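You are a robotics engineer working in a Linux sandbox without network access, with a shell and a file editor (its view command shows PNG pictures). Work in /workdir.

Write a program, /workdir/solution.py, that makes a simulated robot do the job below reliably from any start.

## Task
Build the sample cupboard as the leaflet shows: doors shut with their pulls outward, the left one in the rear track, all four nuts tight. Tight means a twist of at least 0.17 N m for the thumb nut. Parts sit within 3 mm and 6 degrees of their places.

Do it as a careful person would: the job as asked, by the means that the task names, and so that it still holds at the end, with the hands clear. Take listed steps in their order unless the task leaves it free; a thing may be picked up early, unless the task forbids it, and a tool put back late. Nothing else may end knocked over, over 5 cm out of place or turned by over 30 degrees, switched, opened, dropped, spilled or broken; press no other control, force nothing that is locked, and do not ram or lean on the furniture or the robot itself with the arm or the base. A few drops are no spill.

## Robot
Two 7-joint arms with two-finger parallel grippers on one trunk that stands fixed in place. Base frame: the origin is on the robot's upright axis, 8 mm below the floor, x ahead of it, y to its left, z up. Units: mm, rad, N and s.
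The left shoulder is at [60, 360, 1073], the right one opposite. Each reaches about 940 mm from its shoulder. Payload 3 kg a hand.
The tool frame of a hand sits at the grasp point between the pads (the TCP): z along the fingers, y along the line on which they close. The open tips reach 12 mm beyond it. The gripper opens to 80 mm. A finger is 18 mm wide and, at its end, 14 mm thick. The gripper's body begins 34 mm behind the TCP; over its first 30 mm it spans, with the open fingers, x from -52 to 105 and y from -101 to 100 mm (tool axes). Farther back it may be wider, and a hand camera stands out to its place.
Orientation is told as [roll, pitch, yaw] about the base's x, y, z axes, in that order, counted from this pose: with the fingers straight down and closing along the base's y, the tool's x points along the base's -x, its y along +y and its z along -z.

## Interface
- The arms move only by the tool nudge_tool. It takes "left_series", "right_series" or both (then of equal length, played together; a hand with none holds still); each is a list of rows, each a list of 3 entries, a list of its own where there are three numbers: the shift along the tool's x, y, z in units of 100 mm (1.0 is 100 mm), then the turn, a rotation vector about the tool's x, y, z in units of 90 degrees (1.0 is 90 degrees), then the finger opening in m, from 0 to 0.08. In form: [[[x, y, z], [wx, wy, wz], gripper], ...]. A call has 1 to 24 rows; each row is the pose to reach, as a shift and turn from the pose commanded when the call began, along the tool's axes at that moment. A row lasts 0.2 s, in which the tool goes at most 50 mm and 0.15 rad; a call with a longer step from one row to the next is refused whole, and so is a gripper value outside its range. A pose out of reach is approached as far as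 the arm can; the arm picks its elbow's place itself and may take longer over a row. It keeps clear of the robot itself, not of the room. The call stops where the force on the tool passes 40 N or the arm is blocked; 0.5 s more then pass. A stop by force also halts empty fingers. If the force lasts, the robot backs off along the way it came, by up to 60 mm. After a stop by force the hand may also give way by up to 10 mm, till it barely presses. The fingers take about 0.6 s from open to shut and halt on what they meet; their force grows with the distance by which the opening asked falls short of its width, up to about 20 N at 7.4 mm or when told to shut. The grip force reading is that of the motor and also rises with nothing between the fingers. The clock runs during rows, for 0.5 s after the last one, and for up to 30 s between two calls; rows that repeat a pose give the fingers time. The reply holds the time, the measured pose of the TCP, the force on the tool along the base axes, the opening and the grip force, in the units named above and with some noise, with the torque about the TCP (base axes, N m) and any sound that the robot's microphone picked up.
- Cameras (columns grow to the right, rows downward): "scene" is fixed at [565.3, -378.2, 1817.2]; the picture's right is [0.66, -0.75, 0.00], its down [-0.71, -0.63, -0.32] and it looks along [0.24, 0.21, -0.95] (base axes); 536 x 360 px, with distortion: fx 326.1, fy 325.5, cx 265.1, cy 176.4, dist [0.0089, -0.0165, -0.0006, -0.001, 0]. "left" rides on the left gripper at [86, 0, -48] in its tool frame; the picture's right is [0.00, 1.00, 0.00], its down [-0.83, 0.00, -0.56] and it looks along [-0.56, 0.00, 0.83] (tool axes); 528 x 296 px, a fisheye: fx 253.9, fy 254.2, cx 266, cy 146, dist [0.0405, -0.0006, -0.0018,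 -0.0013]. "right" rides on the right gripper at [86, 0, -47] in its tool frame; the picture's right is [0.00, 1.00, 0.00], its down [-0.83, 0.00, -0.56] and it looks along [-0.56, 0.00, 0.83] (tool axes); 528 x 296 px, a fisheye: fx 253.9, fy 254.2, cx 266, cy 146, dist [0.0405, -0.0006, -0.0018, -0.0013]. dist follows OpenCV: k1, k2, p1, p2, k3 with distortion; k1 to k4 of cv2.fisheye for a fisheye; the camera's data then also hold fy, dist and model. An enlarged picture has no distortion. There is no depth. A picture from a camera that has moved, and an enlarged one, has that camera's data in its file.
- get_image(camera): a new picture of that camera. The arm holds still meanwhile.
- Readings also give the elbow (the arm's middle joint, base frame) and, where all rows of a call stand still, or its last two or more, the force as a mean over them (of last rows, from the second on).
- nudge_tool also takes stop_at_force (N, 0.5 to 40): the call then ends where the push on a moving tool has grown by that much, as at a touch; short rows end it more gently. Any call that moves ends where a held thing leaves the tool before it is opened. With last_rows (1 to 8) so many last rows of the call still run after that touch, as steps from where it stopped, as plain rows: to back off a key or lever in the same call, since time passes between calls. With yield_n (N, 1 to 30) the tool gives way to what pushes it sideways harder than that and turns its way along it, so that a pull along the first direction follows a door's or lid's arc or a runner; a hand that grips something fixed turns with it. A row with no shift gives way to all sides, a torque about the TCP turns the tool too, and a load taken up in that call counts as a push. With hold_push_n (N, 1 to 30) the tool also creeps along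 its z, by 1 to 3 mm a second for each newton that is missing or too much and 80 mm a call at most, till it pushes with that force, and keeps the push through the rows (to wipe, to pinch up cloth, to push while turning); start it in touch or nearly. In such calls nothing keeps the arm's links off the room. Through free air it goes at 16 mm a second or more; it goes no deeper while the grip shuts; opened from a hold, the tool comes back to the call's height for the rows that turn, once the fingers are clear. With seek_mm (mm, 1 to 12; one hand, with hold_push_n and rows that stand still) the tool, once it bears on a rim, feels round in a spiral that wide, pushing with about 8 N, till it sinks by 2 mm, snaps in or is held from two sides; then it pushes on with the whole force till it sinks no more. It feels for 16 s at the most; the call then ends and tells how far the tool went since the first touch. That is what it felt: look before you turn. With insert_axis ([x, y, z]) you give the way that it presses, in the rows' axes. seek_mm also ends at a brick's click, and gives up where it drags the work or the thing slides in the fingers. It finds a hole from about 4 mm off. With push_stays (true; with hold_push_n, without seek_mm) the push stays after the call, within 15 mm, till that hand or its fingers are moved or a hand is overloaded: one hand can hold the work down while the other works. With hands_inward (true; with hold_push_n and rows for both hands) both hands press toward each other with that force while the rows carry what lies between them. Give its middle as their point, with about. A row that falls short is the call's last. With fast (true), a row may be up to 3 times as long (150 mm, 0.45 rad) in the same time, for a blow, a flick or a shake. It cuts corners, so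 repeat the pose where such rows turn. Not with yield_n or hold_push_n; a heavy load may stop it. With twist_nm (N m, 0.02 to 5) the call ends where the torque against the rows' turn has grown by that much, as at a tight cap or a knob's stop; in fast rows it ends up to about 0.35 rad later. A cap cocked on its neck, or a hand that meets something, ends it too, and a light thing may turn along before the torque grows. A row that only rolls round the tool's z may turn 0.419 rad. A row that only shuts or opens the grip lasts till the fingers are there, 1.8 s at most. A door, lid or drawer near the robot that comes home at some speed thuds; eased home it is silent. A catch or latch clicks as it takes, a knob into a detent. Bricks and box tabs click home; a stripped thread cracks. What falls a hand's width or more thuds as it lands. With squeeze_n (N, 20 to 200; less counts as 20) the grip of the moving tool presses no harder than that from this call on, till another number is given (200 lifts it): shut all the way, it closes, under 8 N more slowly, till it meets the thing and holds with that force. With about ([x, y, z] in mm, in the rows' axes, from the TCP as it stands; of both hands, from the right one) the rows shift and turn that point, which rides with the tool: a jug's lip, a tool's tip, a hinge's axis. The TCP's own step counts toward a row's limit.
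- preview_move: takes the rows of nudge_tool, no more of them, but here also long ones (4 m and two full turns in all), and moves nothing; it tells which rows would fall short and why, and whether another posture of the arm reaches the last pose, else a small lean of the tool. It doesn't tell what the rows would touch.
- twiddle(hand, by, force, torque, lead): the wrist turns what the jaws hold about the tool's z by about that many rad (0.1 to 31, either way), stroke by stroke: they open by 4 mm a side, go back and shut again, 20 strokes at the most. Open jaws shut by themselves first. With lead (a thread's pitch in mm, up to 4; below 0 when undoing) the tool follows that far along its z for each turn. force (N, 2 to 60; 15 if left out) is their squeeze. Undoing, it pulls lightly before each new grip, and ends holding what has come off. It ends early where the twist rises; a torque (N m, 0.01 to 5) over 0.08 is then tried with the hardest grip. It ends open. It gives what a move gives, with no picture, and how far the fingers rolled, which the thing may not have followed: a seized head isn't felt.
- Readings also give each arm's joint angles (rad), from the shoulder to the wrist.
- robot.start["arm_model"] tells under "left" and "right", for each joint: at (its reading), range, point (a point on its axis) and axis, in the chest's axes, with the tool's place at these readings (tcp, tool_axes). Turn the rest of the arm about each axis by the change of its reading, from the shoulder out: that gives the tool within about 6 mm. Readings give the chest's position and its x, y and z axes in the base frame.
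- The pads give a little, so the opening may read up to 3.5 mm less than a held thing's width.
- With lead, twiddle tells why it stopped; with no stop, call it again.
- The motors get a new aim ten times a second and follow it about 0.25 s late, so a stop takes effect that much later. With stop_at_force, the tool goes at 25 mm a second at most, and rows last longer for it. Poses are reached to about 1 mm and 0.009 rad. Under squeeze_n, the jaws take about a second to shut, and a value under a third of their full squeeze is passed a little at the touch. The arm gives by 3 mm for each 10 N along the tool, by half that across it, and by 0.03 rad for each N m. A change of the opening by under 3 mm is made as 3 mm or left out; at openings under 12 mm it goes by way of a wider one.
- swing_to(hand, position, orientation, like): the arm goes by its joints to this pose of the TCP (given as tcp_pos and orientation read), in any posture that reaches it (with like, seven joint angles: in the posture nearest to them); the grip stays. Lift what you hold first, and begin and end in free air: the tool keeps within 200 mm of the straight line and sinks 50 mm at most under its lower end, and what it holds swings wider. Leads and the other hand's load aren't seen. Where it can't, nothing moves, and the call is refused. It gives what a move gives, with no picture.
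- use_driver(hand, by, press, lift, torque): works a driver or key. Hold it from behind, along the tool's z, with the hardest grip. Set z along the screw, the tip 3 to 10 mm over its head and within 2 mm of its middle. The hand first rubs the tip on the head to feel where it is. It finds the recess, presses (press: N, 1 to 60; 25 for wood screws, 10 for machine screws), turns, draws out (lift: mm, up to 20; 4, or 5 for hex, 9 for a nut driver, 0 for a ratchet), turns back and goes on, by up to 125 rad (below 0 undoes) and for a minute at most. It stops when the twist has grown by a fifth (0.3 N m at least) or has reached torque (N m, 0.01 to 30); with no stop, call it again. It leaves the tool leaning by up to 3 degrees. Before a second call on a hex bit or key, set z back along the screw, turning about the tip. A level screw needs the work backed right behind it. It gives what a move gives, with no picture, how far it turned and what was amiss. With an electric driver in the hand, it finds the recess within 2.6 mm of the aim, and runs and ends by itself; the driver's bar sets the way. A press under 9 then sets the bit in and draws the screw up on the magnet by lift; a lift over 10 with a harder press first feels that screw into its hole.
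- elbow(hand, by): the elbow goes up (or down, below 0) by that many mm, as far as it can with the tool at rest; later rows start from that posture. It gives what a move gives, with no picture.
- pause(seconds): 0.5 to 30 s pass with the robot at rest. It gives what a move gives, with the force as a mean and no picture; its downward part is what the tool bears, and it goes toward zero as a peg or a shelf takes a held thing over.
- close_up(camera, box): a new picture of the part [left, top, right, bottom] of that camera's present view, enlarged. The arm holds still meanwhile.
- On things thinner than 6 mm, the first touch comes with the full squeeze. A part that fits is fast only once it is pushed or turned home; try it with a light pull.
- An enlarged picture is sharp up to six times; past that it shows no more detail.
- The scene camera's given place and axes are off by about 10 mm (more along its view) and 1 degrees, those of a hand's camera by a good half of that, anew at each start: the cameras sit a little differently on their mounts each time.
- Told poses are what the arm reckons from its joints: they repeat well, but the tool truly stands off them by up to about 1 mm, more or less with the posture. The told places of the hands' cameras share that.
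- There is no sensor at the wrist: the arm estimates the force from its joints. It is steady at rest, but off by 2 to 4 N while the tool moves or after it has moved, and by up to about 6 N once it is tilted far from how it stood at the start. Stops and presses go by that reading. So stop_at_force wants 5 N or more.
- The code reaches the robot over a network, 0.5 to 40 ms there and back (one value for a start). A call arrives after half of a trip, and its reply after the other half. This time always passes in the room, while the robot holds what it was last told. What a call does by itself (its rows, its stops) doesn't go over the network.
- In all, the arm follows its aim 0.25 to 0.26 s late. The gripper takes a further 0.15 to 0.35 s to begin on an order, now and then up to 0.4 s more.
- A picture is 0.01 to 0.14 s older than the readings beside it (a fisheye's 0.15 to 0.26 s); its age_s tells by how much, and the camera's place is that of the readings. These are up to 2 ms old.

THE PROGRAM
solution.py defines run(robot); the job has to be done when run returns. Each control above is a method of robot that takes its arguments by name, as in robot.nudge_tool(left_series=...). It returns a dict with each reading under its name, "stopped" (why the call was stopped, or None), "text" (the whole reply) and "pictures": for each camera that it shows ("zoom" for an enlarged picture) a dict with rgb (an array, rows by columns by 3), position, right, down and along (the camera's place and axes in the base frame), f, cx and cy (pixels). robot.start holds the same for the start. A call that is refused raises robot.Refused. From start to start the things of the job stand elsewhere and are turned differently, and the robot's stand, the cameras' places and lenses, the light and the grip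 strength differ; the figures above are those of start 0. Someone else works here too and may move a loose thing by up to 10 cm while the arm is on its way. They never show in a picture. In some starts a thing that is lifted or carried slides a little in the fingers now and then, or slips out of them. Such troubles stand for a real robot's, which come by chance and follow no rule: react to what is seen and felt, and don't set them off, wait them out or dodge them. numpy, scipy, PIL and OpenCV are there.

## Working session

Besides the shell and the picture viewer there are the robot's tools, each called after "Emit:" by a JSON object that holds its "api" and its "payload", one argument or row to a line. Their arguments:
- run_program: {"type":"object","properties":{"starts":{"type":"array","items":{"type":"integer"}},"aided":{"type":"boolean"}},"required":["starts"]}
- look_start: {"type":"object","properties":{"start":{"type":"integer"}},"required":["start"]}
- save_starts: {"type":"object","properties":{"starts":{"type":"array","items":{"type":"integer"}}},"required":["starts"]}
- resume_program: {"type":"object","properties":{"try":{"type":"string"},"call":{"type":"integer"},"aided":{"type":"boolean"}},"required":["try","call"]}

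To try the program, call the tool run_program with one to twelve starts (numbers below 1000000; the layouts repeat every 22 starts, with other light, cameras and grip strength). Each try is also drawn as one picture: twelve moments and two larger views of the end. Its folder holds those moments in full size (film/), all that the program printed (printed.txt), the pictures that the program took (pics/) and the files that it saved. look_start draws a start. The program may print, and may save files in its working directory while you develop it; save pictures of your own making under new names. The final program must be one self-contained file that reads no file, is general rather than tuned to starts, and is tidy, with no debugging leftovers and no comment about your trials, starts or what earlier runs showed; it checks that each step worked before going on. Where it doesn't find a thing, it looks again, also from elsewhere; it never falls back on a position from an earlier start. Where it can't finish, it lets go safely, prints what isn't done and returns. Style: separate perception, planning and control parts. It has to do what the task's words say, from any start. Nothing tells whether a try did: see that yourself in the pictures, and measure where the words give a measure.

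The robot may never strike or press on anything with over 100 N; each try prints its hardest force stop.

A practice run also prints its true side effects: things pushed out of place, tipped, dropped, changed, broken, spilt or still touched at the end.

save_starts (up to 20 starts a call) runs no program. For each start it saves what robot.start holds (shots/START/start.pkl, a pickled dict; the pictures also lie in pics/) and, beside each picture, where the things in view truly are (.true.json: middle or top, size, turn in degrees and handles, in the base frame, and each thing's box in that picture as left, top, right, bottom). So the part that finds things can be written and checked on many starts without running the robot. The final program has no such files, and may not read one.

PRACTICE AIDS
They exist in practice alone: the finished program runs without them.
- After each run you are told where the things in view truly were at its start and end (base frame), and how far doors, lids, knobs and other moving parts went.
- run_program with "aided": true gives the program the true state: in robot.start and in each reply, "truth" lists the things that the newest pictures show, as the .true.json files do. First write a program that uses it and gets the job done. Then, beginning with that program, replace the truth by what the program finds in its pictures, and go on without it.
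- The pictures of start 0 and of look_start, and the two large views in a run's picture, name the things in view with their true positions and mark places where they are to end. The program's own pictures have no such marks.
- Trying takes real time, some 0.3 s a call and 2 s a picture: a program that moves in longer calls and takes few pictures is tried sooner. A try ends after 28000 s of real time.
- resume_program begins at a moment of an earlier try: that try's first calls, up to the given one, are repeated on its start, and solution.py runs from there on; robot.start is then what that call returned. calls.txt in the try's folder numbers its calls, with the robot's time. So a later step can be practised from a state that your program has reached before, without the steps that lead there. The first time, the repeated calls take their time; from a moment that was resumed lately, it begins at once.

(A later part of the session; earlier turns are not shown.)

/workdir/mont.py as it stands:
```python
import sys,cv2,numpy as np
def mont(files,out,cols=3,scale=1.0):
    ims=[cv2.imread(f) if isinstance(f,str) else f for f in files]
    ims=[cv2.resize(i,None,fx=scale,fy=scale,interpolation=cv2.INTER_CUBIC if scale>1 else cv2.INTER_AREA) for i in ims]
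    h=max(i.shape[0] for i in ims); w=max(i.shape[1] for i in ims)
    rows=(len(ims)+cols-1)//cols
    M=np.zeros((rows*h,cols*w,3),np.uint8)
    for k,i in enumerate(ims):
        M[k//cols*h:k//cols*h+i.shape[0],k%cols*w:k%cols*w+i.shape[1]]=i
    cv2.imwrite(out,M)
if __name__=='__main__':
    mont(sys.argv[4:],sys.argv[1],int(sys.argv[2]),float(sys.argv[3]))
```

```bash
cd /workdir && cat src/40_plan.py
```

```text
# ======================================================================
# Planning: reach and free ways
# ======================================================================

FULL_STRETCH = 715.0    # shoulder to wrist, a little short of the straight arm
TRAVEL_GAP = 10.0       # kept to the things on the way
WALL_GAP = 170.0        # planned between the elbow's middle and the wall
ELBOW_PLAY = 120.0      # how far the elbow may stray from its planned place on the way
ARM_GAP = 25.0          # kept between the arms
STROKE_STEP = 0.14
DETOURS = ((450, 200, -20), (400, 50, 40), (480, 320, -60), (330, 150, 80))     # ahead of, inside and above the shoulder


def along(point, z, y):
    """A pose at a point, with these axes."""
    frame = pose(point)
    frame[:3, :3] = np.array([np.cross(y, z), y, z]).T
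    return frame


def hand_bodies(tool, gap):
    return [Body(shape, tool) for shape in (fingers(round(gap)), PALM, CAMERA)]


class Posture:
    """How an arm stands to hold its tool at a pose: elbow up, but leaning away from a near wall."""

    def __init__(self, arm, tool):
        self.arm, self.tool = arm, tool
        upper, lower = np.hypot(UPPER_ARM_LENGTH, ELBOW_OFFSET), np.hypot(FOREARM_LENGTH, ELBOW_OFFSET)
        axis = tool[:3, 2]
        flange = tool[:3, 3] - WRIST_TO_TCP * axis
        self.forearm = unit(flange - arm.shoulder)
        for _ in range(3):
            self.outward = unit(self.forearm - (self.forearm @ axis) * axis)
            self.wrist = flange - WRIST_OFFSET * self.outward
            self.stretch = np.linalg.norm(self.wrist - arm.shoulder)
            ahead = (self.wrist - arm.shoulder) / self.stretch
            above = unit(UP - ahead[2] * ahead)
            to_elbow = min(upper, (upper ** 2 - lower ** 2 + self.stretch ** 2) / (2 * self.stretch))
            rise = np.sqrt(max(0.0, upper ** 2 - to_elbow ** 2))
            aside = np.cross(above, ahead)
            lack = WALL_GAP - arm.wall_gap(arm.shoulder + to_elbow * ahead + rise * above)
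            swivel = np.clip(lack / max(1.0, rise * aside @ arm.wall[:3, 1]), 0, 0.7)
            above = np.cos(swivel) * above - np.sin(swivel) * aside
            dip = np.arctan2(rise, self.stretch - to_elbow) + np.arctan(ELBOW_OFFSET / FOREARM_LENGTH)
            self.forearm = np.cos(dip) * ahead - np.sin(dip) * above
        climb = np.arctan2(rise, to_elbow) + np.arctan(ELBOW_OFFSET / UPPER_ARM_LENGTH)
        self.upper_arm = np.cos(climb) * ahead + np.sin(climb) * above
        self.elbow = arm.shoulder + to_elbow * ahead + rise * above
        self.bend = np.arctan2(self.forearm @ self.outward, self.forearm @ axis)
        self.roll = wrap(np.arctan2(self.outward @ tool[:3, 1], -self.outward @ tool[:3, 0]) - np.mean(arm.roll_range))
        self.spare_roll = np.ptp(arm.roll_range) / 2 - abs(self.roll)
        # Below zero, the posture comes too near the shoulder, the wall or the end of a joint.
        self.spare = min((self.stretch - 265) / 100, (self.stretch * ahead[0] - 110) / 100, (FULL_STRETCH - self.stretch) / 30,
                         self.bend - 0.25, self.spare_roll - 0.2, (arm.wall_gap(self.elbow) - WALL_GAP + 20) / 100)
        self.effort = (max(0.0, self.stretch - 670) / 40) ** 2 + max(0.0, 0.7 - self.spare_roll) + max(0.0, 0.6 - self.bend)

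    def bodies(self, gap):
        """The hand first, the upper arm last."""
        forearm = along(self.wrist, self.forearm, self.arm.sign * np.cross(self.tool[:3, 2], self.outward))
        upper_arm = along(self.arm.shoulder, self.upper_arm, unit(np.cross(self.upper_arm, UP)))
        return hand_bodies(self.tool, gap) + [Body(WRIST, forearm @ pose(turn=(np.pi / 2, 0, 0))),
                                              Body(FOREARM, forearm), Body(UPPER_ARM, upper_arm)]


def plan_swivel(arm, rows):
    """Joint angles to swivel through before the rows, and for how many of them the elbow then keeps near its plan."""
    planned, now = [Posture(arm, row).elbow for row in rows], arm.chain.forward(arm.joints)[1]
    play = max(ELBOW_PLAY, np.linalg.norm(now - Posture(arm, arm.aim).elbow) + 20)
    least = min(ELBOW_SIZE, arm.wall_gap(now) - 1)

    def course(start):
        joints, stray = start, 0.0
        for count, (row, wanted) in enumerate(zip(rows, planned)):
            joints, elbow = arm.chain.reach(joints, row)
            stray = np.linalg.norm(elbow - wanted)
            if stray > play or arm.wall_gap(elbow) < least or not arm.chain.allows(joints):
                return 1000 * (len(rows) - count) + stray, count
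        return stray + max(0.0, WALL_GAP - arm.wall_gap(elbow)) + 45 * (start is not arm.joints), len(rows)

    options = [(*course(arm.joints), [])]
    for sign in SIGNS if options[0][0] > 55 else ():
        swivel = []
        for joints, elbow in arm.chain.swivels(arm.joints, sign):
            if arm.wall_gap(elbow) < least or not arm.chain.allows(joints):
                break
            swivel = [*swivel, joints]
            options.append((*course(joints), swivel))
    _, count, swivel = min(options, key=lambda option: option[0] + 3 * len(option[2]))
    return swivel, count


class Space:
    """Where an arm can go with its fingers so far open and a load, given in the tool's frame."""

    def __init__(self, arm, obstacles, gap, load=None, other_arm=(), arm_gap=ARM_GAP):
        self.arm, self.gap, self.load, self.arm_gap = arm, gap, load, arm_gap
        self.obstacles = Solids(obstacles)
        self.other_arm = Solids(other_arm) if other_arm else None
        self.spare = 0.0

    def _bodies(self, posture):
        loads = [Body(self.load.shape, raised(posture.tool, -sag) @ self.load.pose) for sag in (0, SAG) if self.load]
        return loads + posture.bodies(self.gap)

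    def admitting(self, tool):
        """Widens the limits, if need be, so that the arm may leave this pose."""
        posture = Posture(self.arm, tool)
        self.spare = min(0.0, posture.spare - 0.05)
        if self.other_arm:
            self.arm_gap = min(self.arm_gap, Solids(self._bodies(posture)).clearance(self.other_arm, 99) - 8)
        return self

    def strain(self, tool, margin=TRAVEL_GAP):
        """The posture's effort; infinite where it is out of reach or comes nearer to a thing than margin."""
        posture = Posture(self.arm, tool)
        if posture.spare < self.spare:
            return np.inf
        bodies = self._bodies(posture)
        if Solids(bodies[:-1]).clearance(self.obstacles, margin) < margin:
            return np.inf
        if self.other_arm and Solids(bodies).clearance(self.other_arm, self.arm_gap) < self.arm_gap:
            return np.inf
        return posture.effort

    def clear_above(self, tool, least=0.0):
        """The lowest pose, straight above tool by least or more, from which the arm can travel."""
        for height in least + np.arange(0.0, 200.0, 12.0):
            if self.strain(raised(tool, height), TRAVEL_GAP + 1) < np.inf:
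                return raised(tool, height)
        return None

    def _leg(self, start, end):
        """Close poses on the straight way, turning the way round that the wrist allows; None if blocked."""
        if max(distance(start, end)) < 1e-6:
            return []
        if self.strain(end) == np.inf:
            return None
        leg = between(start, end, 22, 0.07)
        rolls = [Posture(self.arm, frame).roll for frame in [start, *leg[::6], end]]
        extra = 2 * np.pi * np.round((np.unwrap(rolls)[-1] - rolls[-1]) / (2 * np.pi))
        if extra:
            leg = [spun(stepped(start, step_between(start, end) * share), extra * share)
                   for share in np.linspace(0, 1, 81)[1:]]
        free = all(self.strain(frame) < np.inf for first in (3, 1, 2, 0) for frame in leg[first::4])
        return leg if free else None

    def _stops(self, start, end):
        """Stops for ways up, across and down, the shortest ways first."""
        def over(frame, height, pull):
            inward = unit((self.arm.shoulder - frame[:3, 3])[:2]) * pull
            near = Posture(self.arm, frame).stretch < 600
            return at(*(0 * inward if near else inward), height - frame[2, 3]) @ frame

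        low, high = sorted((start[2, 3], end[2, 3]))
        arcs = [(high + rise, pull) for rise, pull in sorted(itertools.product((0, 45, 90, 140, 200), (0, 30, 70)), key=sum)]
        for height, pull in arcs:
            up, down = over(start, height, pull), over(end, height, pull)
            for turning_place in ([], [placed(up, down[:3, 3])], [placed(down, up[:3, 3])]):
                yield [up, *turning_place, down]
        for rise, pull in itertools.product((0, 70, 140, 210), (0, 50)):
            up, down = (over(frame, max(frame[2, 3], low + rise), pull) for frame in (start, end))
            for spot in DETOURS:
                hub = self.arm.before_shoulder(*spot)[:3, 3]
                yield [up, placed(up, hub), placed(down, hub), down]

    def stroke(self, tool, angle):
        """Close poses on a free turn about the tool's axis, by angle if there is room, in the sense that tightens."""
        def free(sign):
            turned = (tool @ at(yaw=sign * STROKE_STEP * k) for k in range(1, 40))
            return list(itertools.takewhile(lambda frame: self.strain(frame, 1.0) < np.inf, turned))

        frames, count = [*free(-1)[::-1], tool, *free(1)], round(angle / STROKE_STEP) + 1
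        first = max(0, len(frames) - count) // 2
        return frames[first:first + count]

    def route(self, start, end):
        """A free way as a list of close poses; None if there is none."""
        known = {}
        for stops in self._stops(start, end) if self.strain(end) < np.inf else ():
            frames = []
            for here, there in zip([start, *stops], [*stops, end]):
                key = here.tobytes() + there.tobytes()
                if key not in known:
                    known[key] = self._leg(here, there)
                if known[key] is None:
                    break
                frames += known[key]
            else:
                return frames
        return None


# ======================================================================
# Planning: grasps
# ======================================================================

TILTS = (0.0, 0.15, -0.15, 0.3, -0.3, 0.45, -0.45, 0.6, -0.6)
LEANS = tuple(sorted(np.linspace(-0.44, 0.44, 23), key=abs))
LOOKOUT = 55.0          # how far over a grasp the hand takes its last look


@dataclass
class Handling:
    """How a kind of part is taken.

    spots are where the pads' middle may go and levels how high, best first, and yaws how
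    the hand may be turned there. tilts are about the line on which the fingers close and stay in the
    grasp. leans are across it: they only add reach, and the part takes them on as it
    comes free after lift mm. socket is how deep it comes set in a slot or on a peg.
    """
    thickness: float
    opening: float
    spots: list
    levels: tuple
    lift: float
    yaws: tuple = (0.0, np.pi)
    tilts: tuple = TILTS
    leans: tuple = (0.0,)
    socket: float = 0.0


def panel_handling(shape, offsets):
    return Handling(8, 34, [(x, 0) for x in offsets], shape.height - np.array([26, 18, 8]), 34, leans=LEANS, socket=21)


HANDLING = {
    BASE: Handling(14, 36, [(0, 0)], (FLOOR + 10,), 0, (np.pi / 2, -np.pi / 2), (0.0,)),
    POST: Handling(26, 46, [(0, 0)], (POST_HEIGHT - 16, POST_HEIGHT - 8), 45, even_turns(4), socket=25),
    BACK: panel_handling(BACK, (0, 30, -30)),
    SIDE: panel_handling(SIDE, (0, 15, -15)),
    DIVIDER: panel_handling(DIVIDER, (10, -10, 20, -20, 28, -28)),
    DOOR: panel_handling(DOOR, (0, 20, -20)),
    SHELF: Handling(5, 24, [(x, 36.5 * s) for x in (0, 20, -20, 45, -45, 70, -70) for s in SIGNS], (18, 22), 40,
                    tilts=TILTS[:3], leans=LEANS),
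    TOP: Handling(14, 44, [(0, 0)], (35, 39), 30),
    NUT: Handling(24, 42, [(0, 0)], (9.5, 11.5, 13.5), 30, even_turns(16)),
}


@dataclass
class Transfer:
    """How an arm takes a part to a goal; grasp and pick are the tool's poses on it, as held and as taken."""
    arm: object
    grasp: np.ndarray
    cost: float
    part: Body = None
    pick: np.ndarray = None
    goal: np.ndarray = None


@cache
def grasps_of(shape, square):
    """(grasp, cost) for each way to hold a shape with the palm clear of it; square ones have no tilt."""
    handling, found = HANDLING[shape], []
    for (rank, spot), level, yaw, tilt in itertools.product(enumerate(handling.spots), handling.levels,
                                                            handling.yaws, handling.tilts):
        grasp = at(*spot, level, yaw) @ pose(turn=(0, tilt, 0)) @ FINGERS_DOWN @ at(z=-PAD_MIDDLE)
        if not (square and tilt) and clearance(hand_bodies(grasp, 0)[1:], [Body(shape, at())]) > 4:
            found.append((grasp, 0.1 * rank + 0.06 * (level - handling.levels[0]) + 0.5 * abs(tilt) + 3 * tilt ** 2))
    return found


def cheapest_first(transfers):
    return sorted(transfers, key=lambda transfer: transfer.cost)


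class Site:
    """How the arms can take up and set down a kind of part among some obstacles."""

    def __init__(self, arms, shape, obstacles):
        self.shape, self.handling, self.obstacles = shape, HANDLING[shape], obstacles
        self.spaces = {arm: Space(arm, obstacles, self.handling.opening) for arm in arms}
        self.known = {}

    def all_transfers(self, square=False):
        return cheapest_first(Transfer(arm, *grasp) for grasp in grasps_of(self.shape, square) for arm in self.spaces)

    def effort(self, arm, tool, height, margin):
        """What it takes to come down on a pose from that height; infinite where it can't be done."""
        key = (arm, np.int32(np.round(100 * tool)).tobytes(), height)
            strain = 0.0
            for level in (0, height, 15, 35):
                strain = strain if strain == np.inf else max(strain, self.spaces[arm].strain(raised(tool, level), margin))
            if strain < np.inf and self.spaces[arm].clear_above(tool, height) is None:
                strain = np.inf
            if strain < np.inf:
                posture, crossing = Posture(arm, tool), max(0.0, -arm.sign * tool[1, 3]) / 250
                room = Solids(posture.bodies(0)[1:5]).clearance(self.spaces[arm].obstacles, TRAVEL_GAP)
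                strain += 0.02 * abs(posture.roll) + crossing ** 2 + 0.04 * (TRAVEL_GAP - room)
            self.known[key] = strain

    def taking(self, transfers, part):
        """Those of the transfers that can begin at this part, each with the least lean that reaches it."""
        for transfer in transfers:
            pads = transfer.grasp @ at(z=PAD_MIDDLE)
            picks = (pads @ pose(turn=(lean, 0, 0)) @ at(z=-PAD_MIDDLE) for lean in self.handling.leans)
            pick = next((pick for pick in picks if Posture(transfer.arm, part.pose @ pick).spare > 0.1), None)
            if pick is None or clearance(hand_bodies(pick, self.handling.opening), [Body(self.shape, at())], 1) < 1:
                continue
            effort = self.effort(transfer.arm, part.pose @ pick, LOOKOUT, 2.0)
            if effort < np.inf:
                yield replace(transfer, part=part, pick=pick,
                              cost=transfer.cost + effort + 5 * distance(pick, transfer.grasp)[1])

    def putting(self, transfers, place, hover):
        """Those of the transfers that can end at this place, however the part's symmetry lets it be turned."""
        goals = [place @ at(yaw=yaw) for yaw in even_turns(self.shape.symmetry or 8)]
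        for transfer in transfers:
            for goal in goals:
                put = goal @ transfer.grasp
                effort = self.effort(transfer.arm, put, hover, 1.0)
                if effort < np.inf and Posture(transfer.arm, raised(put, hover)).spare > 0.1:
                    yield replace(transfer, goal=goal, cost=transfer.cost + effort)

    def first_with_route(self, transfers, hover):
        """The cheapest of the transfers for which the laden arm has a free way, or None."""
        for transfer in cheapest_first(transfers)[:12]:
            laden = Space(transfer.arm, without(self.obstacles, transfer.part), self.handling.thickness,
                          Body(self.shape, inverse(transfer.grasp)))
            ends = [laden.clear_above(transfer.part.pose @ transfer.pick, self.handling.lift),
                    laden.clear_above(transfer.goal @ transfer.grasp, hover)]
            if all(end is not None for end in ends) and laden.route(*ends) is not None:
                return transfer
        return None


def seatings(site, seat, base):
    """The transfers that can end in a seat on a base at that pose, with no part chosen yet."""
    place = raised(base @ seat.pose, seat.drop)
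    found = cheapest_first(site.putting(site.all_transfers(seat.shape is NUT), place, seat.hover - seat.drop))
    return list({(transfer.arm, id(transfer.grasp)): transfer for transfer in found[::-1]}.values())[::-1]


def plan_fittings(arms, seats, parts, base, obstacles):
    """For each seat on a base at that pose, the easiest transfer of one of the parts, or None."""
    site = Site(arms, seats[0].shape, obstacles)
    sources = {part: Site(arms, part.shape, without(obstacles, part)) for part in parts}
    plans = {}
    for seat in seats:
        ends = seatings(site, seat, base)
        plans[seat] = site.first_with_route([transfer for part in parts for transfer in sources[part].taking(ends, part)],
                                            seat.hover - seat.drop)
    return plans


def plan_dragging(arms, scene, workplace):
    """The easiest way to draw the bare base to the workplace, or None."""
    site = Site(arms, BASE, without(scene.obstacles, scene.base))
    return next(iter(cheapest_first(site.putting(site.taking(site.all_transfers(), scene.base), workplace, 0))), None)


# ======================================================================
# Planning: where to look from
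# ======================================================================

STANDS = ((150, 190), (210, 190), (270, 210), (330, 240), (410, 270))    # a camera's distance and height


@dataclass(eq=False)
class Station:
    """A tool pose for looking at something from a bearing."""
    tool: np.ndarray
    bearing: float
    worth: float

    def worth_beside(self, others):
        """What it adds to the best match among other stations."""
        return self.worth * max(other.worth * (0.02 + abs(np.sin(self.bearing - other.bearing))) for other in others)


def plan_stations(space, probes, blockers, stands):
    """For each bearing, the best tool pose from which the camera sees some of each set of points."""
    camera, points = space.arm.camera, np.concatenate(probes)
    splits = np.cumsum([len(probe) for probe in probes])[:-1]
    middle = np.mean([(probe.min(0) + probe.max(0)) / 2 for probe in probes], axis=0)
    stations = []
    for bearing in even_turns(24):
        options = []
        for (reach, height), swivel, pitch in itertools.product(stands, (0, 0.45, -0.45), (0.3, 0)):
            tool = (at(*middle, yaw=bearing) @ at(-reach, 0, height, swivel) @ pose(turn=(0, -pitch, 0))
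                    @ FINGERS_DOWN @ at(*-camera.mount[:3, 3]))
            if len(options) < 5 and space.strain(tool, 2 * TRAVEL_GAP) < 1:
                shares = [seen.mean() for seen in np.split(camera.would_see(tool, points, blockers), splits)]
                options.append(Station(tool, bearing, np.prod(shares) ** (1 / len(shares)) / np.hypot(reach, height)))
        stations += sorted((option for option in options if option.worth > 0), key=lambda option: option.worth)[-1:]
    return stations


def probes_on(*bodies):
    """Some points on the bodies' edges."""
    points = np.concatenate([apply(body.pose, body.shape.edges_from(np.array([1e3, 0, 1e3]))[0]) for body in bodies])
    return points[np.random.default_rng(0).permutation(len(points))[:80]]


# ======================================================================
# Planning: room to work in
# ======================================================================

EASY_REACH = 740.0
EDGE_GAP = 8.0          # kept to the table's front edge
NUT_ROOM = 35.0         # what a tilted hand needs between a nut and the cupboard
CREEP = 6.0             # how far the cupboard may shift while it is worked on
RACK_PLAY = 40.0        # how far the rack may be drawn nearer to reach its last panel


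def obstacles_at(seat, base, scene):
    """What will stand on the table, with the base at that pose, when it is the seat's turn."""
    done = [other for step in itertools.takewhile(lambda step: seat not in step, STEPS) for other in step]
    return ([Body(BASE, base), *scene.fixtures, *scene.room] + [Body(other.shape, base @ other.pose) for other in done]
            + [part for part in scene.loose if all(part.shape is not other.shape for other in done)])


def overreach(arms, points):
    reach = np.array([np.linalg.norm((points - arm.shoulder)[:, :2], axis=1) for arm in arms])
    return ((reach - EASY_REACH).clip(0) / 60) ** 2


def swept(body, frame):
    return [Body(body.shape, between_frame) for between_frame in between(body.pose, frame, 25, 0.1)]


def is_in_the_way(nut, base, workplace):
    return clearance([nut], [Body(BASE, workplace)]) < NUT_ROOM or clearance([nut], swept(base, workplace)) < 6


def can_wait(arms, part, seats, workplace, scene):
    """Whether the part can go to one of the seats in its turn, even if the cupboard has crept towards it by then."""
    base = at(*CREEP * unit((part.middle - workplace[:3, 3])[:2])) @ workplace
    return any(plan_fittings(arms, seats, [part], base, obstacles_at(seats[0], base, scene)).values())


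def plan_workplace(arms, scene, movable):
    """Where to draw the bare base so that both arms reach it and the shelf; the movable nuts may make way."""
    base = scene.base
    others = without(scene.obstacles, base, *movable, *scene.room[:1])
    gaps = [min(NUT_ROOM, clearance([base], [other]) - 0.5) for other in others]

    shelf, = scene.spare(SHELF)
    room = 120 + 50 * np.sqrt(overreach(arms, shelf.middle[None] - (50, 0, 0)).min())

    def cost(frame):
        there = [Body(BASE, frame)]
        length, angle = distance(base.pose, frame)
        return (overreach(arms, apply(frame, np.c_[ROD_PLACES, np.zeros(4)])).sum()
                + ((room - clearance(there, [shelf], room)) / 25) ** 2
                + 0.3 * sum(clearance(there, [nut]) < NUT_ROOM for nut in movable) + 0.002 * length + angle)

    frames = []
    for aside, yaw in itertools.product(range(-100, 101, 20), (0, -0.07, 0.07, -0.15, 0.15)):
        frame = spun(at(*aside * scene.corner[:3, 1]) @ base.pose, yaw)
        spare = scene.edge_gap(Body(BASE, frame)) - EDGE_GAP
        frames += [at(*-ahead * scene.corner[:3, 0]) @ frame for ahead in np.linspace(min(0, spare), spare, 8)]
    for frame in sorted(frames, key=cost):
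        if (all(clearance([Body(BASE, frame)], [other]) >= gap for other, gap in zip(others, gaps))
                and clearance(swept(base, frame), others) >= min(6.0, *gaps)):
            return frame
    return base.pose


def free_spots(scene, part, workplace):
    """Where a part may be left clear of all things, and of the base on its way to the workplace: (pose, crampedness)."""
    if TOP_SEAT in scene.fitted:
        for spot in (scene.fitted[TOP_SEAT].pose @ at(100 * s, 0, 11) for s in SIGNS):
            if clearance([Body(part.shape, spot)], scene.loose) > 20:
                yield spot, 0.0
    others = without(scene.obstacles, part, *scene.cupboard, scene.room[0])
    racks = [Body(RACK, rack.pose @ at(y=-RACK_PLAY)) for rack in others if rack.shape is RACK]
    neighbours = [(Solids([Body(BASE, workplace)]), 55, 130), (Solids(others + swept(scene.base, workplace)), 12, 35),
                  (Solids(racks), -RACK_PLAY / 4, 30), (Solids(scene.room[1:]), 40, 110)]    # least and wished gap
    aside = apply(inverse(scene.corner), np.concatenate([thing.corners for thing in scene.things]))[:, 1]
    for ahead, y, yaw in itertools.product(range(24, 420, 12), np.arange(aside.min() - 30, aside.max() + 30, 20),
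                                           [0] if part.shape is NUT else (0, 0.25, -0.25, np.pi / 2)):
        there = Body(part.shape, at(*apply(scene.corner, (ahead, y, 0)), yaw=yaw_of(workplace) + yaw))
        solids, wants = Solids([there]), [max(0.0, 25 - scene.edge_gap(there)) / (25 + EDGE_GAP)]
        for neighbour, least, wish in neighbours:
            if max(wants) < 1:
                wants.append((wish - solids.clearance(neighbour, wish)) / (wish - least))
        if max(wants) < 1:
            yield there.pose, np.square(wants).sum()


def plan_parking(arms, part, seats, workplace, scene):
    """A transfer to a free spot from where the part can go to one of the seats in its turn, or None."""
    now = Site(arms, part.shape, without(scene.obstacles, part))
    later = Site(arms, part.shape, without(obstacles_at(seats[0], workplace, scene), part))
    starts = cheapest_first(now.taking(now.all_transfers(), part))
    ends = cheapest_first(end for seat in seats for end in seatings(later, seat, workplace))
    spots = []
    for spot, cramped in free_spots(scene, part, workplace) if starts and ends else ():
        beyond = overreach({start.arm for start in starts}, spot[None, :3, 3]).min()
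        if beyond < 4:
            spots.append((cramped + beyond + distance(part.pose, spot)[0] / 1000, spot))
    for dearest, (_, spot) in itertools.product((1.0, np.inf), sorted(spots, key=lambda spot: spot[0])):
        if any(end.cost < dearest for end in later.taking(ends, Body(part.shape, spot))):
            transfers = itertools.islice(now.putting(starts, spot, LOOKOUT), 60)
            transfer = now.first_with_route([t for t in transfers if t.cost < starts[0].cost + dearest], LOOKOUT)
            if transfer:
                return transfer
    return None
```

```bash
cd /workdir && cat src/10_shapes.py src/52_mover.py
```

```text
# ======================================================================
# The kit's shapes
# ======================================================================


def span(value):
    """A (low, high) pair, or a width that is centred on zero."""
    return (-value / 2, value / 2) if np.isscalar(value) else tuple(sorted(value))


def block(x, y, z):
    return np.array([span(x), span(y), span(z)], float).T


def around(middle, width):
    return middle - width / 2, middle + width / 2


class Shape:
    """Blocks and upright cylinders, with the edges that a camera sees of them.

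    The origin is the middle of the foot. rods are (x, y, radius, low, high),
    rings are (centre, radius, axis) and lines are pairs of points on a face.
    The true edges stray from these by about roughness.
    """

    def __init__(self, name, blocks=(), rods=(), rings=(), lines=(), symmetry=2, roughness=0.12):
        self.name, self.symmetry, self.roughness = name, symmetry, roughness
        self.blocks = np.array(blocks, float).reshape(-1, 2, 3)
        self.rods = np.array(rods, float).reshape(-1, 5)
        self.solids = np.array(list(self.blocks) + [
            block(around(x, 2 * r), around(y, 2 * r), (low, high)) for x, y, r, low, high in rods])
        self.low, self.high = self.solids[:, 0].min(0), self.solids[:, 1].max(0)
        self.middle = (self.low + self.high) / 2
        self.height = self.high[2]
        self.corners = np.array(list(itertools.product(*zip(self.low, self.high))))
        self.rounding = np.r_[np.zeros(len(self.blocks)), np.ptp(self.solids[len(self.blocks):], axis=1).min(1) / 2]
        self.rings, self.lines = rings, lines

    @cached_property
    def pieces(self):
        pieces = [edge for low, high in self.blocks for edge in self._block_edges(low, high)]
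        pieces += [self._line(*ends) for ends in self.lines]
        pieces += [arc for ring in self.rings for arc in self._ring(*ring)]
        return [piece for piece in pieces if len(piece[0])]

    @cached_property
    def edges(self):
        return self._joined(self.pieces)

    @staticmethod
    def _joined(pieces):
        numbers = [np.full(len(points), k) for k, (points, _) in enumerate(pieces)]
        return (np.concatenate([p for p, _ in pieces]), np.concatenate([t for _, t in pieces]),
                np.concatenate(numbers))

    @staticmethod
    def _line(start, end):
        start, end = np.array(start, float), np.array(end, float)
        length, tangent = np.linalg.norm(end - start), unit(end - start)
        along = np.linspace(1, length - 1, int(length - 0.9) if length > 3.5 else 0)
        return start + along[:, None] * tangent, np.tile(tangent, (len(along), 1))

    @staticmethod
    def _ring(centre, radius, axis):
        first, second = np.eye(3)[(axis + 1) % 3], np.eye(3)[(axis + 2) % 3]
        angles = np.linspace(0, 2 * np.pi, 4 * int(2 * radius + 0.1), endpoint=False)
        for arc in np.split(angles[:, None], 4):
            yield (np.array(centre) + radius * (np.cos(arc) * first + np.sin(arc) * second),
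                   np.cos(arc) * second - np.sin(arc) * first)

    def _block_edges(self, low, high):
        """The stretches of a block's edges that stick out of the whole shape."""
        for axis in range(3):
            others = [k for k in range(3) if k != axis]
            for corner in itertools.product(*[(low[k], high[k]) for k in others]):
                start, end = low.copy(), high.copy()
                start[others] = end[others] = corner
                points, tangents = self._line(start, end)
                filled = np.zeros(len(points), int)
                for signs in itertools.product((-0.2, 0.2), repeat=2):
                    probe = points[:, None].copy()
                    probe[:, 0, others] += signs
                    filled += ((probe > self.blocks[:, 0]) & (probe < self.blocks[:, 1])).all(2).any(1)
                yield points[filled == 1], tangents[filled == 1]

    def edges_from(self, eye):
        """Points, tangents and edge numbers, with the cylinders' outlines as seen from eye."""
        if not len(self.rods):
            return self.edges
        pieces = list(self.pieces)
        for x, y, radius, low, high in self.rods:
            towards = np.arctan2(eye[1] - y, eye[0] - x)
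            half = np.arccos(min(1.0, radius / (np.hypot(eye[0] - x, eye[1] - y) + 1e-9)))
            for angle in (towards - half, towards + half):
                u, v = x + radius * np.cos(angle), y + radius * np.sin(angle)
                pieces.append(self._line((u, v, low), (u, v, high)))
        return self._joined(pieces)

    def hides(self, points, eye, margin):
        """Which points the shape, grown by margin, hides from eye."""
        ray = eye - points
        ray[np.abs(ray) < 1e-9] = 1e-9

        def crossing(low, high, origin, way):
            a, b = (low - margin - origin) / way, (high + margin - origin) / way
            return np.maximum(np.minimum(a, b).max(-1), 0), np.minimum(np.maximum(a, b).min(-1), 1)

        hidden = np.zeros(len(points), bool)
        near = np.flatnonzero(np.less(*crossing(self.low, self.high, points, ray)))
        if not len(near):
            return hidden
        points, ray = points[near], ray[near]
        hit = np.less(*crossing(self.blocks[:, 0], self.blocks[:, 1], points[:, None], ray[:, None])).any(1)
        for x, y, radius, low, high in self.rods:
            enter, leave = crossing(low, high, points[:, 2:], ray[:, 2:])
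            offset, square = points[:, :2] - (x, y), (ray[:, :2] ** 2).sum(1)
            closest = np.clip(-(offset * ray[:, :2]).sum(1) / square, enter, leave)
            gap = np.linalg.norm(offset + closest[:, None] * ray[:, :2], axis=1)
            hit |= (enter < leave) & (gap < radius + margin)
        hidden[near] = hit
        return hidden


@dataclass(eq=False)
class Body:
    """A shape at a pose."""
    shape: Shape
    pose: np.ndarray

    @property
    def middle(self):
        return apply(self.pose, self.shape.middle)

    @property
    def corners(self):
        return apply(self.pose, self.shape.corners)

    def carries(self, part):
        """Whether the part stands on this body."""
        foot = apply(inverse(self.pose), part.pose[:3, 3]) - 4 * UP
        return bool(((foot > self.shape.low) & (foot < self.shape.high)).all()) and tilt_of(part.pose) < 0.2


def fluted_panel(name, width, height, flutes, blocks=(), rings=(), symmetry=2):
    """A twin-wall panel; the mouths of its flutes show in its upper and lower edge."""
    pitch = (width - 1.25) / flutes
    lines = []
    for k, z in itertools.product(range(flutes), (0, height)):
        left, right = around((k - (flutes - 1) / 2) * pitch, pitch - 1.25)
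        mouth = [(left, -2.75, z), (right, -2.75, z), (right, 2.75, z), (left, 2.75, z)]
        lines += list(zip(mouth, mouth[1:] + mouth[:1]))
    return Shape(name, [block(width, 8, (0, height)), *blocks], rings=rings, lines=lines, symmetry=symmetry)


FLOOR = 15.0            # the base plate's upper face above the table
ROD_TIP = 169.0
ROD_PLACES = [(x, y) for y in (55.0, -55.0) for x in (-135.0, 135.0)]
POST_HEIGHT = 130.0
ROOF = FLOOR + POST_HEIGHT + 10     # the top's upper face
SIGNS = (-1, 1)

# The cupboard's front is towards -y; its left side, seen from there, towards -x.
BASE = Shape(
    "base",
    [block(299.7, 139.7, (3.7, FLOOR))]
    + [block(around(x, 9.7), around(y, 9.7), (FLOOR, FLOOR + 14)) for x, y in ROD_PLACES]
    + [block(241.8, around(y, 1.95), (FLOOR, FLOOR + 20)) for y in (-66.6, -55, -43.4)]
    + [block(around(6 * s, 1.95), (-43, 40.5), (FLOOR, FLOOR + 15)) for s in SIGNS]
    + [block(13.95, (40.5, 42.4), (FLOOR, FLOOR + 15))],
    rods=[(x, y, 2.95, FLOOR + 14, ROD_TIP - 1.5) for x, y in ROD_PLACES],
    rings=[((x, y, ROD_TIP - 0.3), 2.0, 2) for x, y in ROD_PLACES], symmetry=1)
POST = Shape(
    "corner post",
    [block((4.7 * a, 12.8 * a), (4.7 * b, 12.8 * b), (0, POST_HEIGHT)) for a in SIGNS for b in SIGNS]
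    + [block((5.5 * s, 8 * s), 16, (0, POST_HEIGHT)) for s in SIGNS]
    + [block(16, (5.5 * s, 8 * s), (0, POST_HEIGHT)) for s in SIGNS], symmetry=4)
BACK = fluted_panel("back panel", 252.4, 129.4, 15)
SIDE = fluted_panel("side panel", 92.4, 129.4, 5, [block(59.8, (-16, -4), (61.3, 68.3))], symmetry=1)
DIVIDER = fluted_panel("divider", 78, 68, 5)
DOOR = fluted_panel("door", 128, 126, 8, symmetry=1,
                    rings=[((-42, 4.1 * s, 63), r, 1) for s in SIGNS for r in (8.4, 11.5)])
PANELS = (BACK, SIDE, DIVIDER, DOOR)
SHELF = Shape("shelf", [block(258, 80, (0, 8))] + [block(199.6, (34.2 * s, 38.9 * s), (8, 24)) for s in SIGNS])
TOP = Shape(
    "top",
    [block(299.7, 139.7, (0, 10)), block(110, 13.2, (32.8, 45.8))]
    + [block(around(46 * s, 11.4), 11.4, (10, 32.8)) for s in SIGNS]
    + [block(236, around(y, 2), (-8, 0)) for y in (-68.4, -41.6)],
    rings=[((x, y, 10), 4.05, 2) for x, y in ROD_PLACES], symmetry=1)
NUT = Shape("thumb nut", rods=[(0, 0, 11.75, 4.8, 15.3), (0, 0, 8, 0, 16)], symmetry=0, roughness=0.4,
            rings=[((0, 0, 15.3), 11.75, 2), ((0, 0, 16), 3.1, 2), ((0, 0, 4.8), 11.75, 2)])
RACK_SLOTS = (-93, -31, 31, 93)
RACK = Shape("rack", [block(250, 216, (0, 8))]
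             + [block(250, around(y + 9.8 * s, 9.8), (8, 30)) for y in RACK_SLOTS for s in SIGNS])
PEGS = (-90, -30, 30, 90)
STAND = Shape("stand", [block(240, 47.6, (0, 12))] + [block(around(x, 7.5), 7.5, (12, 37)) for x in PEGS])
BEARER = Shape("bearer", [block(240, 24, (0, 5))] + [block(around(100 * s, 20), 112, (0, 14)) for s in SIGNS])
LEAFLET = Shape("leaflet", [block(424, (0, 2), (0, 303))])

# The edges that tell a part's front from its back.
TELLTALES = {
    BASE: Shape("tracks", BASE.blocks[5:8]),
    SIDE: Shape("ledge", SIDE.blocks[1:]),
    DOOR: Shape("pull", [block(1, 1, (62, 63))], rings=DOOR.rings),
    TOP: Shape("rail", TOP.blocks[4:5]),
}
# Points on the upper face of a part that has few edges to go by, and on the ground round it.
PLAIN_FACES = {
    NUT: [[apply(at(yaw=yaw), point) for yaw in even_turns(16)] for point in ((7.5, 0, 17), (20, 0, 0))],
    SHELF: [list(itertools.product((-120, -108, -60, 0, 60, 108, 120), (-20, 0, 20), [9])),
            [*itertools.product((-137, 137), range(-36, 37, 9), [4]), *itertools.product(range(-120, 121, 30), (-47, 47), [4])]],
}
HALF_TURN = at(yaw=np.pi)

# How the kit comes: each group's first member carries the others.
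RACKED = [Body(RACK, at()), Body(DIVIDER, at(30, RACK_SLOTS[0], 9)), Body(BACK, at(0, RACK_SLOTS[3], 9))] + [
    Body(shape, at(x, y, 9)) for shape, x in ((SIDE, 80), (DOOR, -62)) for y in RACK_SLOTS[1:3]]
STANDING = [Body(STAND, at())] + [Body(POST, at(x, 0, 12)) for x in PEGS]
LEANING_LEAFLET = Body(LEAFLET, pose((0, 0, 2), (-np.pi / 6, 0, 0)))
KIT = [RACKED, STANDING, [Body(SHELF, at())], [Body(TOP, at(z=14))]]


class Mover:
    """Takes the arms about the scene on free ways."""

    def __init__(self, link, scene):
        self.link, self.scene = link, scene

    def space(self, arm, others_tools=(None,), arm_gap=ARM_GAP):
        """Where the arm can go while the other one stands as it does, or at any of these poses."""
        other = self.link.other(arm)
        return Space(arm, without(self.scene.obstacles, arm.part, other.part), arm.opening or arm.gap, arm.load,
                     [body for tool in others_tools for body in other.bodies(tool)], arm_gap)

    def alone(self, arm):
        return self.space(arm, ()).admitting(arm.aim)

    def try_to_go(self, arm, goal):
        """Goes there if there is a free way, and tells whether there was."""
        route = self.space(arm).admitting(arm.aim).route(arm.aim, goal)
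        return route is not None and arm.travel(route)

    def go(self, arm, *goals):
        """Goes to the first of the goals that it has a way to; the other arm makes way if need be."""
        other = self.link.other(arm)
        for home in [None, *other.homes]:
            if (home is None or self.try_to_go(other, home)) and any(self.try_to_go(arm, goal) for goal in goals):
                return
        raise Trouble(f"the {arm.side} arm has no free way")

    def park(self, arm):
        self.go(arm, *arm.homes)

    def make_way(self, arm, tools):
        """Takes the other arm back, as far as it takes to be well clear of this one at all these poses."""
        other, bodies = self.link.other(arm), [body for tool in tools for body in arm.bodies(tool)]
        self.go(other, *sorted(other.homes, key=lambda home: -clearance(bodies, other.bodies(home), 3 * ARM_GAP)))

    def go_over(self, arm, tool, least, then=()):
        """Goes to at least so high over a pose, with the other arm clear of it and of the poses after."""
        above = self.alone(arm).clear_above(tool, least)
        if above is None:
            raise Trouble(f"the {arm.side} hand has no room to come down")
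        self.make_way(arm, [tool, above, *then])
        self.go(arm, above)

    def rise(self, arm, least=0.0):
        """Goes straight up till the arm can travel."""
        above = self.alone(arm).clear_above(arm.aim, least)
        if above is None or not arm.move(above, 15):
            raise Trouble(f"the {arm.side} hand can't rise")
```

```bash
cd /workdir && cat src/50_control.py; cat dev/hooks.py; ls runs | tail -30
```

```text
# ======================================================================
# Control
# ======================================================================

ROW_LENGTH, ROW_ANGLE, ROLL_ANGLE, ROWS_A_CALL = 45.0, 0.142, 0.4, 20
WIDE_OPEN = 80.0
SURROUNDINGS = 55.0 * np.vstack([np.eye(3), -np.eye(3)])    # a view shows at least so much round its target


class Camera:
    """A hand's fisheye camera."""

    def __init__(self, picture, tool):
        self.mount = inverse(tool) @ camera_pose(picture)
        self.offset = Offset(np.eye(4))
        self.focal = picture["f"]
        self.centre = np.array([picture["cx"], picture["cy"]])
        self.distortion = np.r_[np.array(picture["dist"])[3::-1], 1.0]
        self.size = np.array(np.shape(picture["rgb"])[1::-1])

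    def pose(self, tool):
        return tool @ self.mount @ self.offset.pose

    def pixels(self, tool, points):
        local = apply(inverse(self.pose(tool)), points)
        angle = np.minimum(1.4, np.arctan2(np.linalg.norm(local[:, :2], axis=1), local[:, 2]))
        radius = self.focal * angle * np.polyval(self.distortion, angle ** 2)
        return self.centre + radius[:, None] * unit(local[:, :2])

    def would_see(self, tool, points, bodies):
        """Which points would be in the picture, with none of the bodies before them."""
        pixels = self.pixels(tool, points)
        seen = ((pixels > 4) & (pixels < self.size - 4)).all(1)
        return unhidden(points, seen, self.pose(tool)[:3, 3], [*hand_bodies(tool, WIDE_OPEN)[:2], *bodies], -0.3)


class Link:
    """The robot's two arms; every reply updates the readings of both."""

    def __init__(self, robot):
        self.robot = robot
        self.arms = [Arm(self, side, robot.start) for side in SIDES]

    def other(self, arm):
        return without(self.arms, arm)[0]

    def call(self, control, **arguments):
        try:
            reply = getattr(self.robot, control)(**arguments)
        except self.robot.Refused as refusal:
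            raise Trouble(f"the robot refused {control}: {refusal}") from refusal
        for arm in self.arms:
            arm.read(reply)
        return reply


class Arm:
    """One arm: its readings, the pose last commanded, its camera and what it holds."""

    def __init__(self, link, side, start):
        self.link, self.side = link, side
        self.sign = 1 if side == "left" else -1
        self.part = self.hold = self.origin = None
        self.read(start)
        self.aim, self.opening = self.tool, min(self.gap, WIDE_OPEN)
        self.at_rest = True
        model = start["arm_model"][side]
        chest = pose(start["chest position"], Rotation.from_matrix(np.transpose(start["chest axes"])).as_rotvec())
        self.chain = Chain(model, chest, self.tool)
        self.shoulder = self.chain.points[0]
        self.wall = at(y=abs(self.shoulder[1]) + ELBOW_SIZE + 20)      # supposed to be close by till it is seen
        self.roll_range = np.sort(np.sign(np.dot(model["axis"][-1], model["tool_axes"][2])) * np.array(model["range"][-1]))
        self.camera = Camera(start["pictures"][side], self.tool)
        self.homes = [self.before_shoulder(250, inward, 110) for inward in (80, -30, -150)]

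    def wall_gap(self, point):
        return (self.wall[:3, 3] - point) @ self.wall[:3, 1]

    def before_shoulder(self, ahead, inward, up):
        """The pose with the fingers down at this offset from the shoulder."""
        return pose(self.shoulder + (ahead, -self.sign * inward, up)) @ FINGERS_DOWN

    def read(self, reply):
        if f"{self.side}_tcp_pos" in reply:
            turn = Rotation.from_euler("xyz", reply[f"{self.side}_orientation"]).as_rotvec()
            self.stands_at(pose(reply[f"{self.side}_tcp_pos"], turn) @ FINGERS_DOWN)
            self.force = np.array(reply[f"{self.side}_contact_force"])
            self.moment = np.array(reply[f"{self.side}_moment"])
            self.joints = np.array(reply[f"{self.side}_joint angles"])
            self.gap = max(0.0, reply[f"{self.side}_finger_gap"])

    def stands_at(self, tool):
        self.tool = tool
        if self.part:
            self.part.pose = tool @ self.hold

    @property
    def load(self):
        """What the hand holds, in the tool's frame."""
        return Body(self.part.shape, self.hold) if self.part else None

    def bodies(self, tool=None):
        """The arm and its load, as they stand or as they would with the tool elsewhere."""
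        tool = self.tool if tool is None else tool
        return Posture(self, tool).bodies(self.gap) + ([Body(self.part.shape, tool @ self.hold)] if self.part else [])

    def _series(self, frames):
        steps = [step_between(self.aim, frame) for frame in frames]
        return {f"{self.side}_series": [[(step[:3] / 100).tolist(), (step[3:] / (np.pi / 2)).tolist(), self.opening / 1000]
                                        for step in steps]}

    def _drive(self, control, goal, **arguments):
        """Makes a call that moves the tool; tells whether it got to the goal."""
        reply = self.link.call(control, **arguments)
        arrived = not reply["stopped"] and not any("out of reach" in key for key in reply)
        self.aim, self.at_rest = goal if arrived else self.tool, False
        if self.part and self.gap < HANDLING[self.part.shape].thickness / 2:
            part, self.part = self.part, None
            dbg("SLIP", ps(part.pose), ps(self.origin), reply["stopped"])  #DBG
            part.pose = self.origin
            raise Slipped(f"the {part.shape.name} slipped out of the fingers")
        return arrived

    def follow(self, frames, **limits):
        """Leads the tool through the poses, one a row; tells whether it got to the end."""
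        batches = [frames[first:first + ROWS_A_CALL] for first in range(0, len(frames), ROWS_A_CALL)]
        return all(self._drive("nudge_tool", batch[-1], **self._series(batch), **limits) for batch in batches)

    def move(self, goal, row=ROW_LENGTH, **limits):
        return self.follow(between(self.aim, goal, row, ROW_ANGLE), **limits)

    def travel(self, frames):
        """Follows a route of close poses, fast but gently at both ends; tells whether the arm could reach them all."""
        rows = [self.aim]
        for k, (frame, following) in enumerate(zip(frames, frames[1:])):
            length, angle = distance(rows[-1], following)
            if length > ROW_LENGTH or angle > ROW_ANGLE or k in (0, len(frames) - 2):
                rows.append(frame)
        rows = rows[1:] + frames[-1:]
        while rows:
            batch = rows[:self.set_elbow(rows[:ROWS_A_CALL])]
            if not batch or any("fall short" in key for key in self.link.call("preview_move", **self._series(batch))):
                dbg("SHORT", self.side, len(batch), len(rows))  #DBG
                return False
            if not self.follow(batch):
                raise Trouble(f"the {self.side} arm was stopped on its way")
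            rows = rows[len(batch):]
        self.set_elbow([self.aim])
        return True

    def set_elbow(self, rows):
        """Swivels the elbow, if that helps it to keep to its plan along the rows; tells how many it can then do."""
        swivel, count = plan_swivel(self, rows)
        turn = Rotation.from_matrix((self.aim @ FINGERS_DOWN)[:3, :3]).as_euler("xyz")
        swivel and dbg("  swivel", self.side, len(swivel), count, len(rows))  #DBG
        for joints in swivel:
            if not self._drive("swing_to", self.aim, hand=self.side, position=self.aim[:3, 3].tolist(),
                               orientation=turn.tolist(), like=joints.tolist()):
                raise Trouble(f"the {self.side} elbow was stopped")
        return count

    def wind_back(self, start, opening):
        """Opens the fingers and rolls the hand back to the start of a stroke."""
        self.set_fingers(opening)
        angle = yaw_of(inverse(start) @ self.aim)
        rolls = [start @ at(yaw=yaw) for yaw in np.linspace(angle, 0, int(abs(angle) / ROLL_ANGLE) + 2)]
        if not (self.move(rolls[0]) and self.follow(rolls[1:])):
            raise Trouble(f"the {self.side} hand can't turn back")

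    def set_fingers(self, opening):
        """Opens or shuts the fingers and waits till they have stopped."""
        self.opening = opening
        self.follow([self.aim] * 3)
        for _ in range(4):
            before = self.gap
            if abs(self.gap - opening) < 3:
                return
            self.follow([self.aim])
            if abs(self.gap - before) < 0.5:
                return

    def rest(self):
        if not self.at_rest:
            self.link.call("pause", seconds=0.7)
            for arm in self.link.arms:
                arm.at_rest = True

    def _close_up(self, box):
        for arm in self.link.arms:
            arm.rest()
        picture = self.link.call("close_up", camera=self.side, box=np.ravel(box).tolist())["pictures"]["zoom"]
        self.stands_at(camera_pose(picture) @ inverse(self.camera.mount))
        return picture

    def exact_tool(self):
        """The tool's pose as told with a picture, which is steadier than the readings."""
        self._close_up([self.camera.centre - 20, self.camera.centre + 20])
        return self.tool

    def look(self, *targets, offset=None):
        """An enlarged view of each set of points that lies before the camera."""
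        views = []
        for points in targets:
            pixels = self.camera.pixels(self.tool, np.vstack([points, np.mean(points, axis=0) + SURROUNDINGS]))
            box = np.clip([pixels.min(0) - 4, pixels.max(0) + 4], 0, self.camera.size)
            if (box[1] - box[0]).min() >= 8:
                picture = self._close_up(box)
                arms = hand_bodies(self.tool, self.gap)[:2] + self.link.other(self).bodies()[:6]
                views.append(View(picture, offset or self.camera.offset, arms))
        return views


# dev only
import sys, os, time, pickle, traceback
sys.path.insert(0, '/workdir/dev'); sys.path.insert(0, '/workdir')
from log import Logged, load
from mont import mont
cv2.setNumThreads(1)
np.set_printoptions(precision=2, suppress=True, linewidth=200)
K6 = np.array([1, 1, 1, 1e3, 1e3, 1e3])
DEV = dict(robot=None, log=None, shots=0)
def ps(T): return '(%.1f %.1f %.1f|%.3f %.3f y%.2f)' % (*T[:3, 3], *(T[:2, 2]), np.degrees(yaw_of(T)))
def dbg(*a):
    r = DEV['robot']
    if r is None:
        if DEV.get('loud'): print(*a)
        return
    print('[%d %.0fs c%.0f]' % (r.n, r.clock, time.process_time()), *a, file=DEV['log'], flush=True)
def registry():
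    g = globals(); reg = {}
    for k, v in list(g.items()):
        if isinstance(v, Shape) and k.isupper(): reg['shape:' + v.name] = v
    for step in STEPS:
        for seat in step: reg['seat:' + seat.name] = seat
    return reg
def _view_state(v):
    d = {k: x for k, x in v.__dict__.items() if k not in ('edges', 'edge_distances', 'image')}
    return d
def _view_set(v, d):
    v.__dict__.update(d); v.image = cv2.GaussianBlur(np.float32(cv2.imread(d['file'])[:, :, ::-1]), (0, 0), 0.6)
_view_init = View.__init__
def _view_new(v, picture, *a, **k):
    _view_init(v, picture, *a, **k); v.file = picture.get('file')
View.__init__, View.__getstate__, View.__setstate__ = _view_new, _view_state, _view_set
def save(name, obj):
    ids = {id(v): k for k, v in registry().items()}; g = globals()
    class P(pickle.Pickler):
        def persistent_id(s, o):
            if isinstance(o, Logged): return 'robot'
            if isinstance(o, type) and g.get(o.__name__) is o and o.__module__ == Shape.__module__: return 'class:' + o.__name__
            return ids.get(id(o))
    with open(name, 'wb') as f: P(f).dump(obj)
def restore(name):
    reg = registry(); g = globals()
    class U(pickle.Unpickler):
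        def persistent_load(s, k): return DEV['robot'] if k == 'robot' else g[k[6:]] if k.startswith('class:') else reg[k]
    with open(name, 'rb') as f: return U(f).load()
def keep(tag, **things):
    if DEV['robot'] is not None: save('%s_%04d.pkl' % (tag, DEV['robot'].n), things)
def draw(view, bodies, others=(), k=1):
    im = cv2.resize(np.clip(view.image, 0, 255).astype(np.uint8)[:, :, ::-1], None, fx=k, fy=k, interpolation=cv2.INTER_CUBIC).copy()
    for b in bodies:
        o = Outline(b, view, [c for c in [*bodies, *others] if c is not b])
        if not len(o): continue
        o.find_edges(4); s = o.matches(np.zeros(len(o)), 0.9)[1]
        for p, q in zip(o.pixels, s):
            x, y = np.round((p + .5) * k - .5).astype(int); im[y:y + 2, x:x + 2] = (0, 255, 0) if q > 0.4 else (0, 0, 255)
    return im
NAMES = {'cupboard base': BASE, 'corner post': POST, 'back panel': BACK, 'side panel': SIDE, 'sliding door': DOOR, 'divider panel': DIVIDER, 'lipped shelf': SHELF, 'cupboard top': TOP, 'thumb nut': NUT}
def check(bodies, truth):
    return [int(min([np.linalg.norm(b.middle - t['centre']) for b in bodies if b.shape is NAMES[t['name']]], default=999) + .5) for t in truth if t['name'] in NAMES]
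_run = run
def run(robot):
    DEV['robot'] = Logged(robot); DEV['log'] = open('dbg.txt', 'w')
    try:
        if RESUME: DEV['robot'].n = int(RESUME[-8:-4]); resume(restore(RESUME))
        else: _run(DEV['robot'])
    except Exception:
        dbg(traceback.format_exc()); print(traceback.format_exc()[-100:])
    dbg('end')
def extra(r): return {k: v for k, v in r.items() if k not in ('text', 'pictures', 'truth', 'stopped', 'clock') and not k.startswith(('left_', 'right_', 'chest'))}
def resume(D):
    job = D['job']
    for arm in job.arms: arm.read(DEV['robot'].start)
    mend(job)
    if os.path.exists('/workdir/dev/special.py'): exec(open('/workdir/dev/special.py').read(), globals()); return special(job)
    job.build(); job.withdraw()
def blockers(arm, tool, gap, obstacles, margin, load=None):
    P = Posture(arm, tool)
    if P.spare < 0: return ['posture %.0f b%.2f r%.2f' % (P.stretch, P.bend, P.spare_roll)]
    return ['%s/%s %.0f' % (b.shape.name, o.shape.name, c) for b in P.bodies(gap) + ([Body(load.shape, tool @ load.pose)] if load else []) for o in obstacles for c in [clearance([b], [o])] if c < margin]
def why(arms, part, place, obstacles, square=False, n=6):
    others = without(obstacles, part); out = []; o = HANDLING[part.shape].opening
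    for T in Site(arms, part.shape, others).all_transfers(square):
        for yaw in even_turns(part.shape.symmetry or 2):
            a, b = blockers(T.arm, part.pose @ T.grasp, o, others, 2), blockers(T.arm, place @ at(yaw=yaw) @ T.grasp, o, others, 1)
            out.append((-min([9] + [-50 if x.startswith('posture') else float(x.split()[-1]) for x in a + b]), '%s %.2f %s pick %s put %s' % (T.arm.side, T.cost, ps(T.grasp @ FINGERS_DOWN), a[:3], b[:3])))
    print(len(out), 'options'); [print('  ', o[1]) for o in sorted(out)[:n]]
def where(e): return '>'.join(f.name for f in traceback.extract_tb(e.__traceback__)[1:])
def mend(job):
    if not hasattr(job, 'done'):
        job.done = list(job.scene.fitted); job.workplace = job.worker = None
    for a in job.arms:
        if not hasattr(a, 'chain'):
            class R: start = pickle.load(open('/workdir/shots/0/start.pkl', 'rb'))
            b = Link(R).arms[SIDES.index(a.side)]; a.chain, a.roll_range, a.homes, a.wall = b.chain, b.roll_range, b.homes, job.scene.corner
            if not hasattr(a, 'joints'):
                a.joints = b.joints
                for f in between(b.tool, a.aim, 20, 0.07): a.joints = a.chain.reach(a.joints, f)[0]
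def nut_truth(arm): return [(t['centre'][2], t['yaw']) for t in getattr(DEV['robot'], 'truth', None) or [] if t['name'] == 'thumb nut' and np.hypot(*(np.array(t['centre']) - arm.tool[:3, 3])[:2]) < 25]
016_start140
016_start141
016_start142
017_start134
018_start143
018_start144
018_start145
018_start146
018_start147
018_start148
018_start149
018_start150
018_start151
018_start152
018_start153
019_start143
020_start143
021_start143
022_start143
023_start143
024_start135
024_start137
024_start139
024_start141
024_start144
024_start145
024_start146
024_start150
024_start152
024_start153
```

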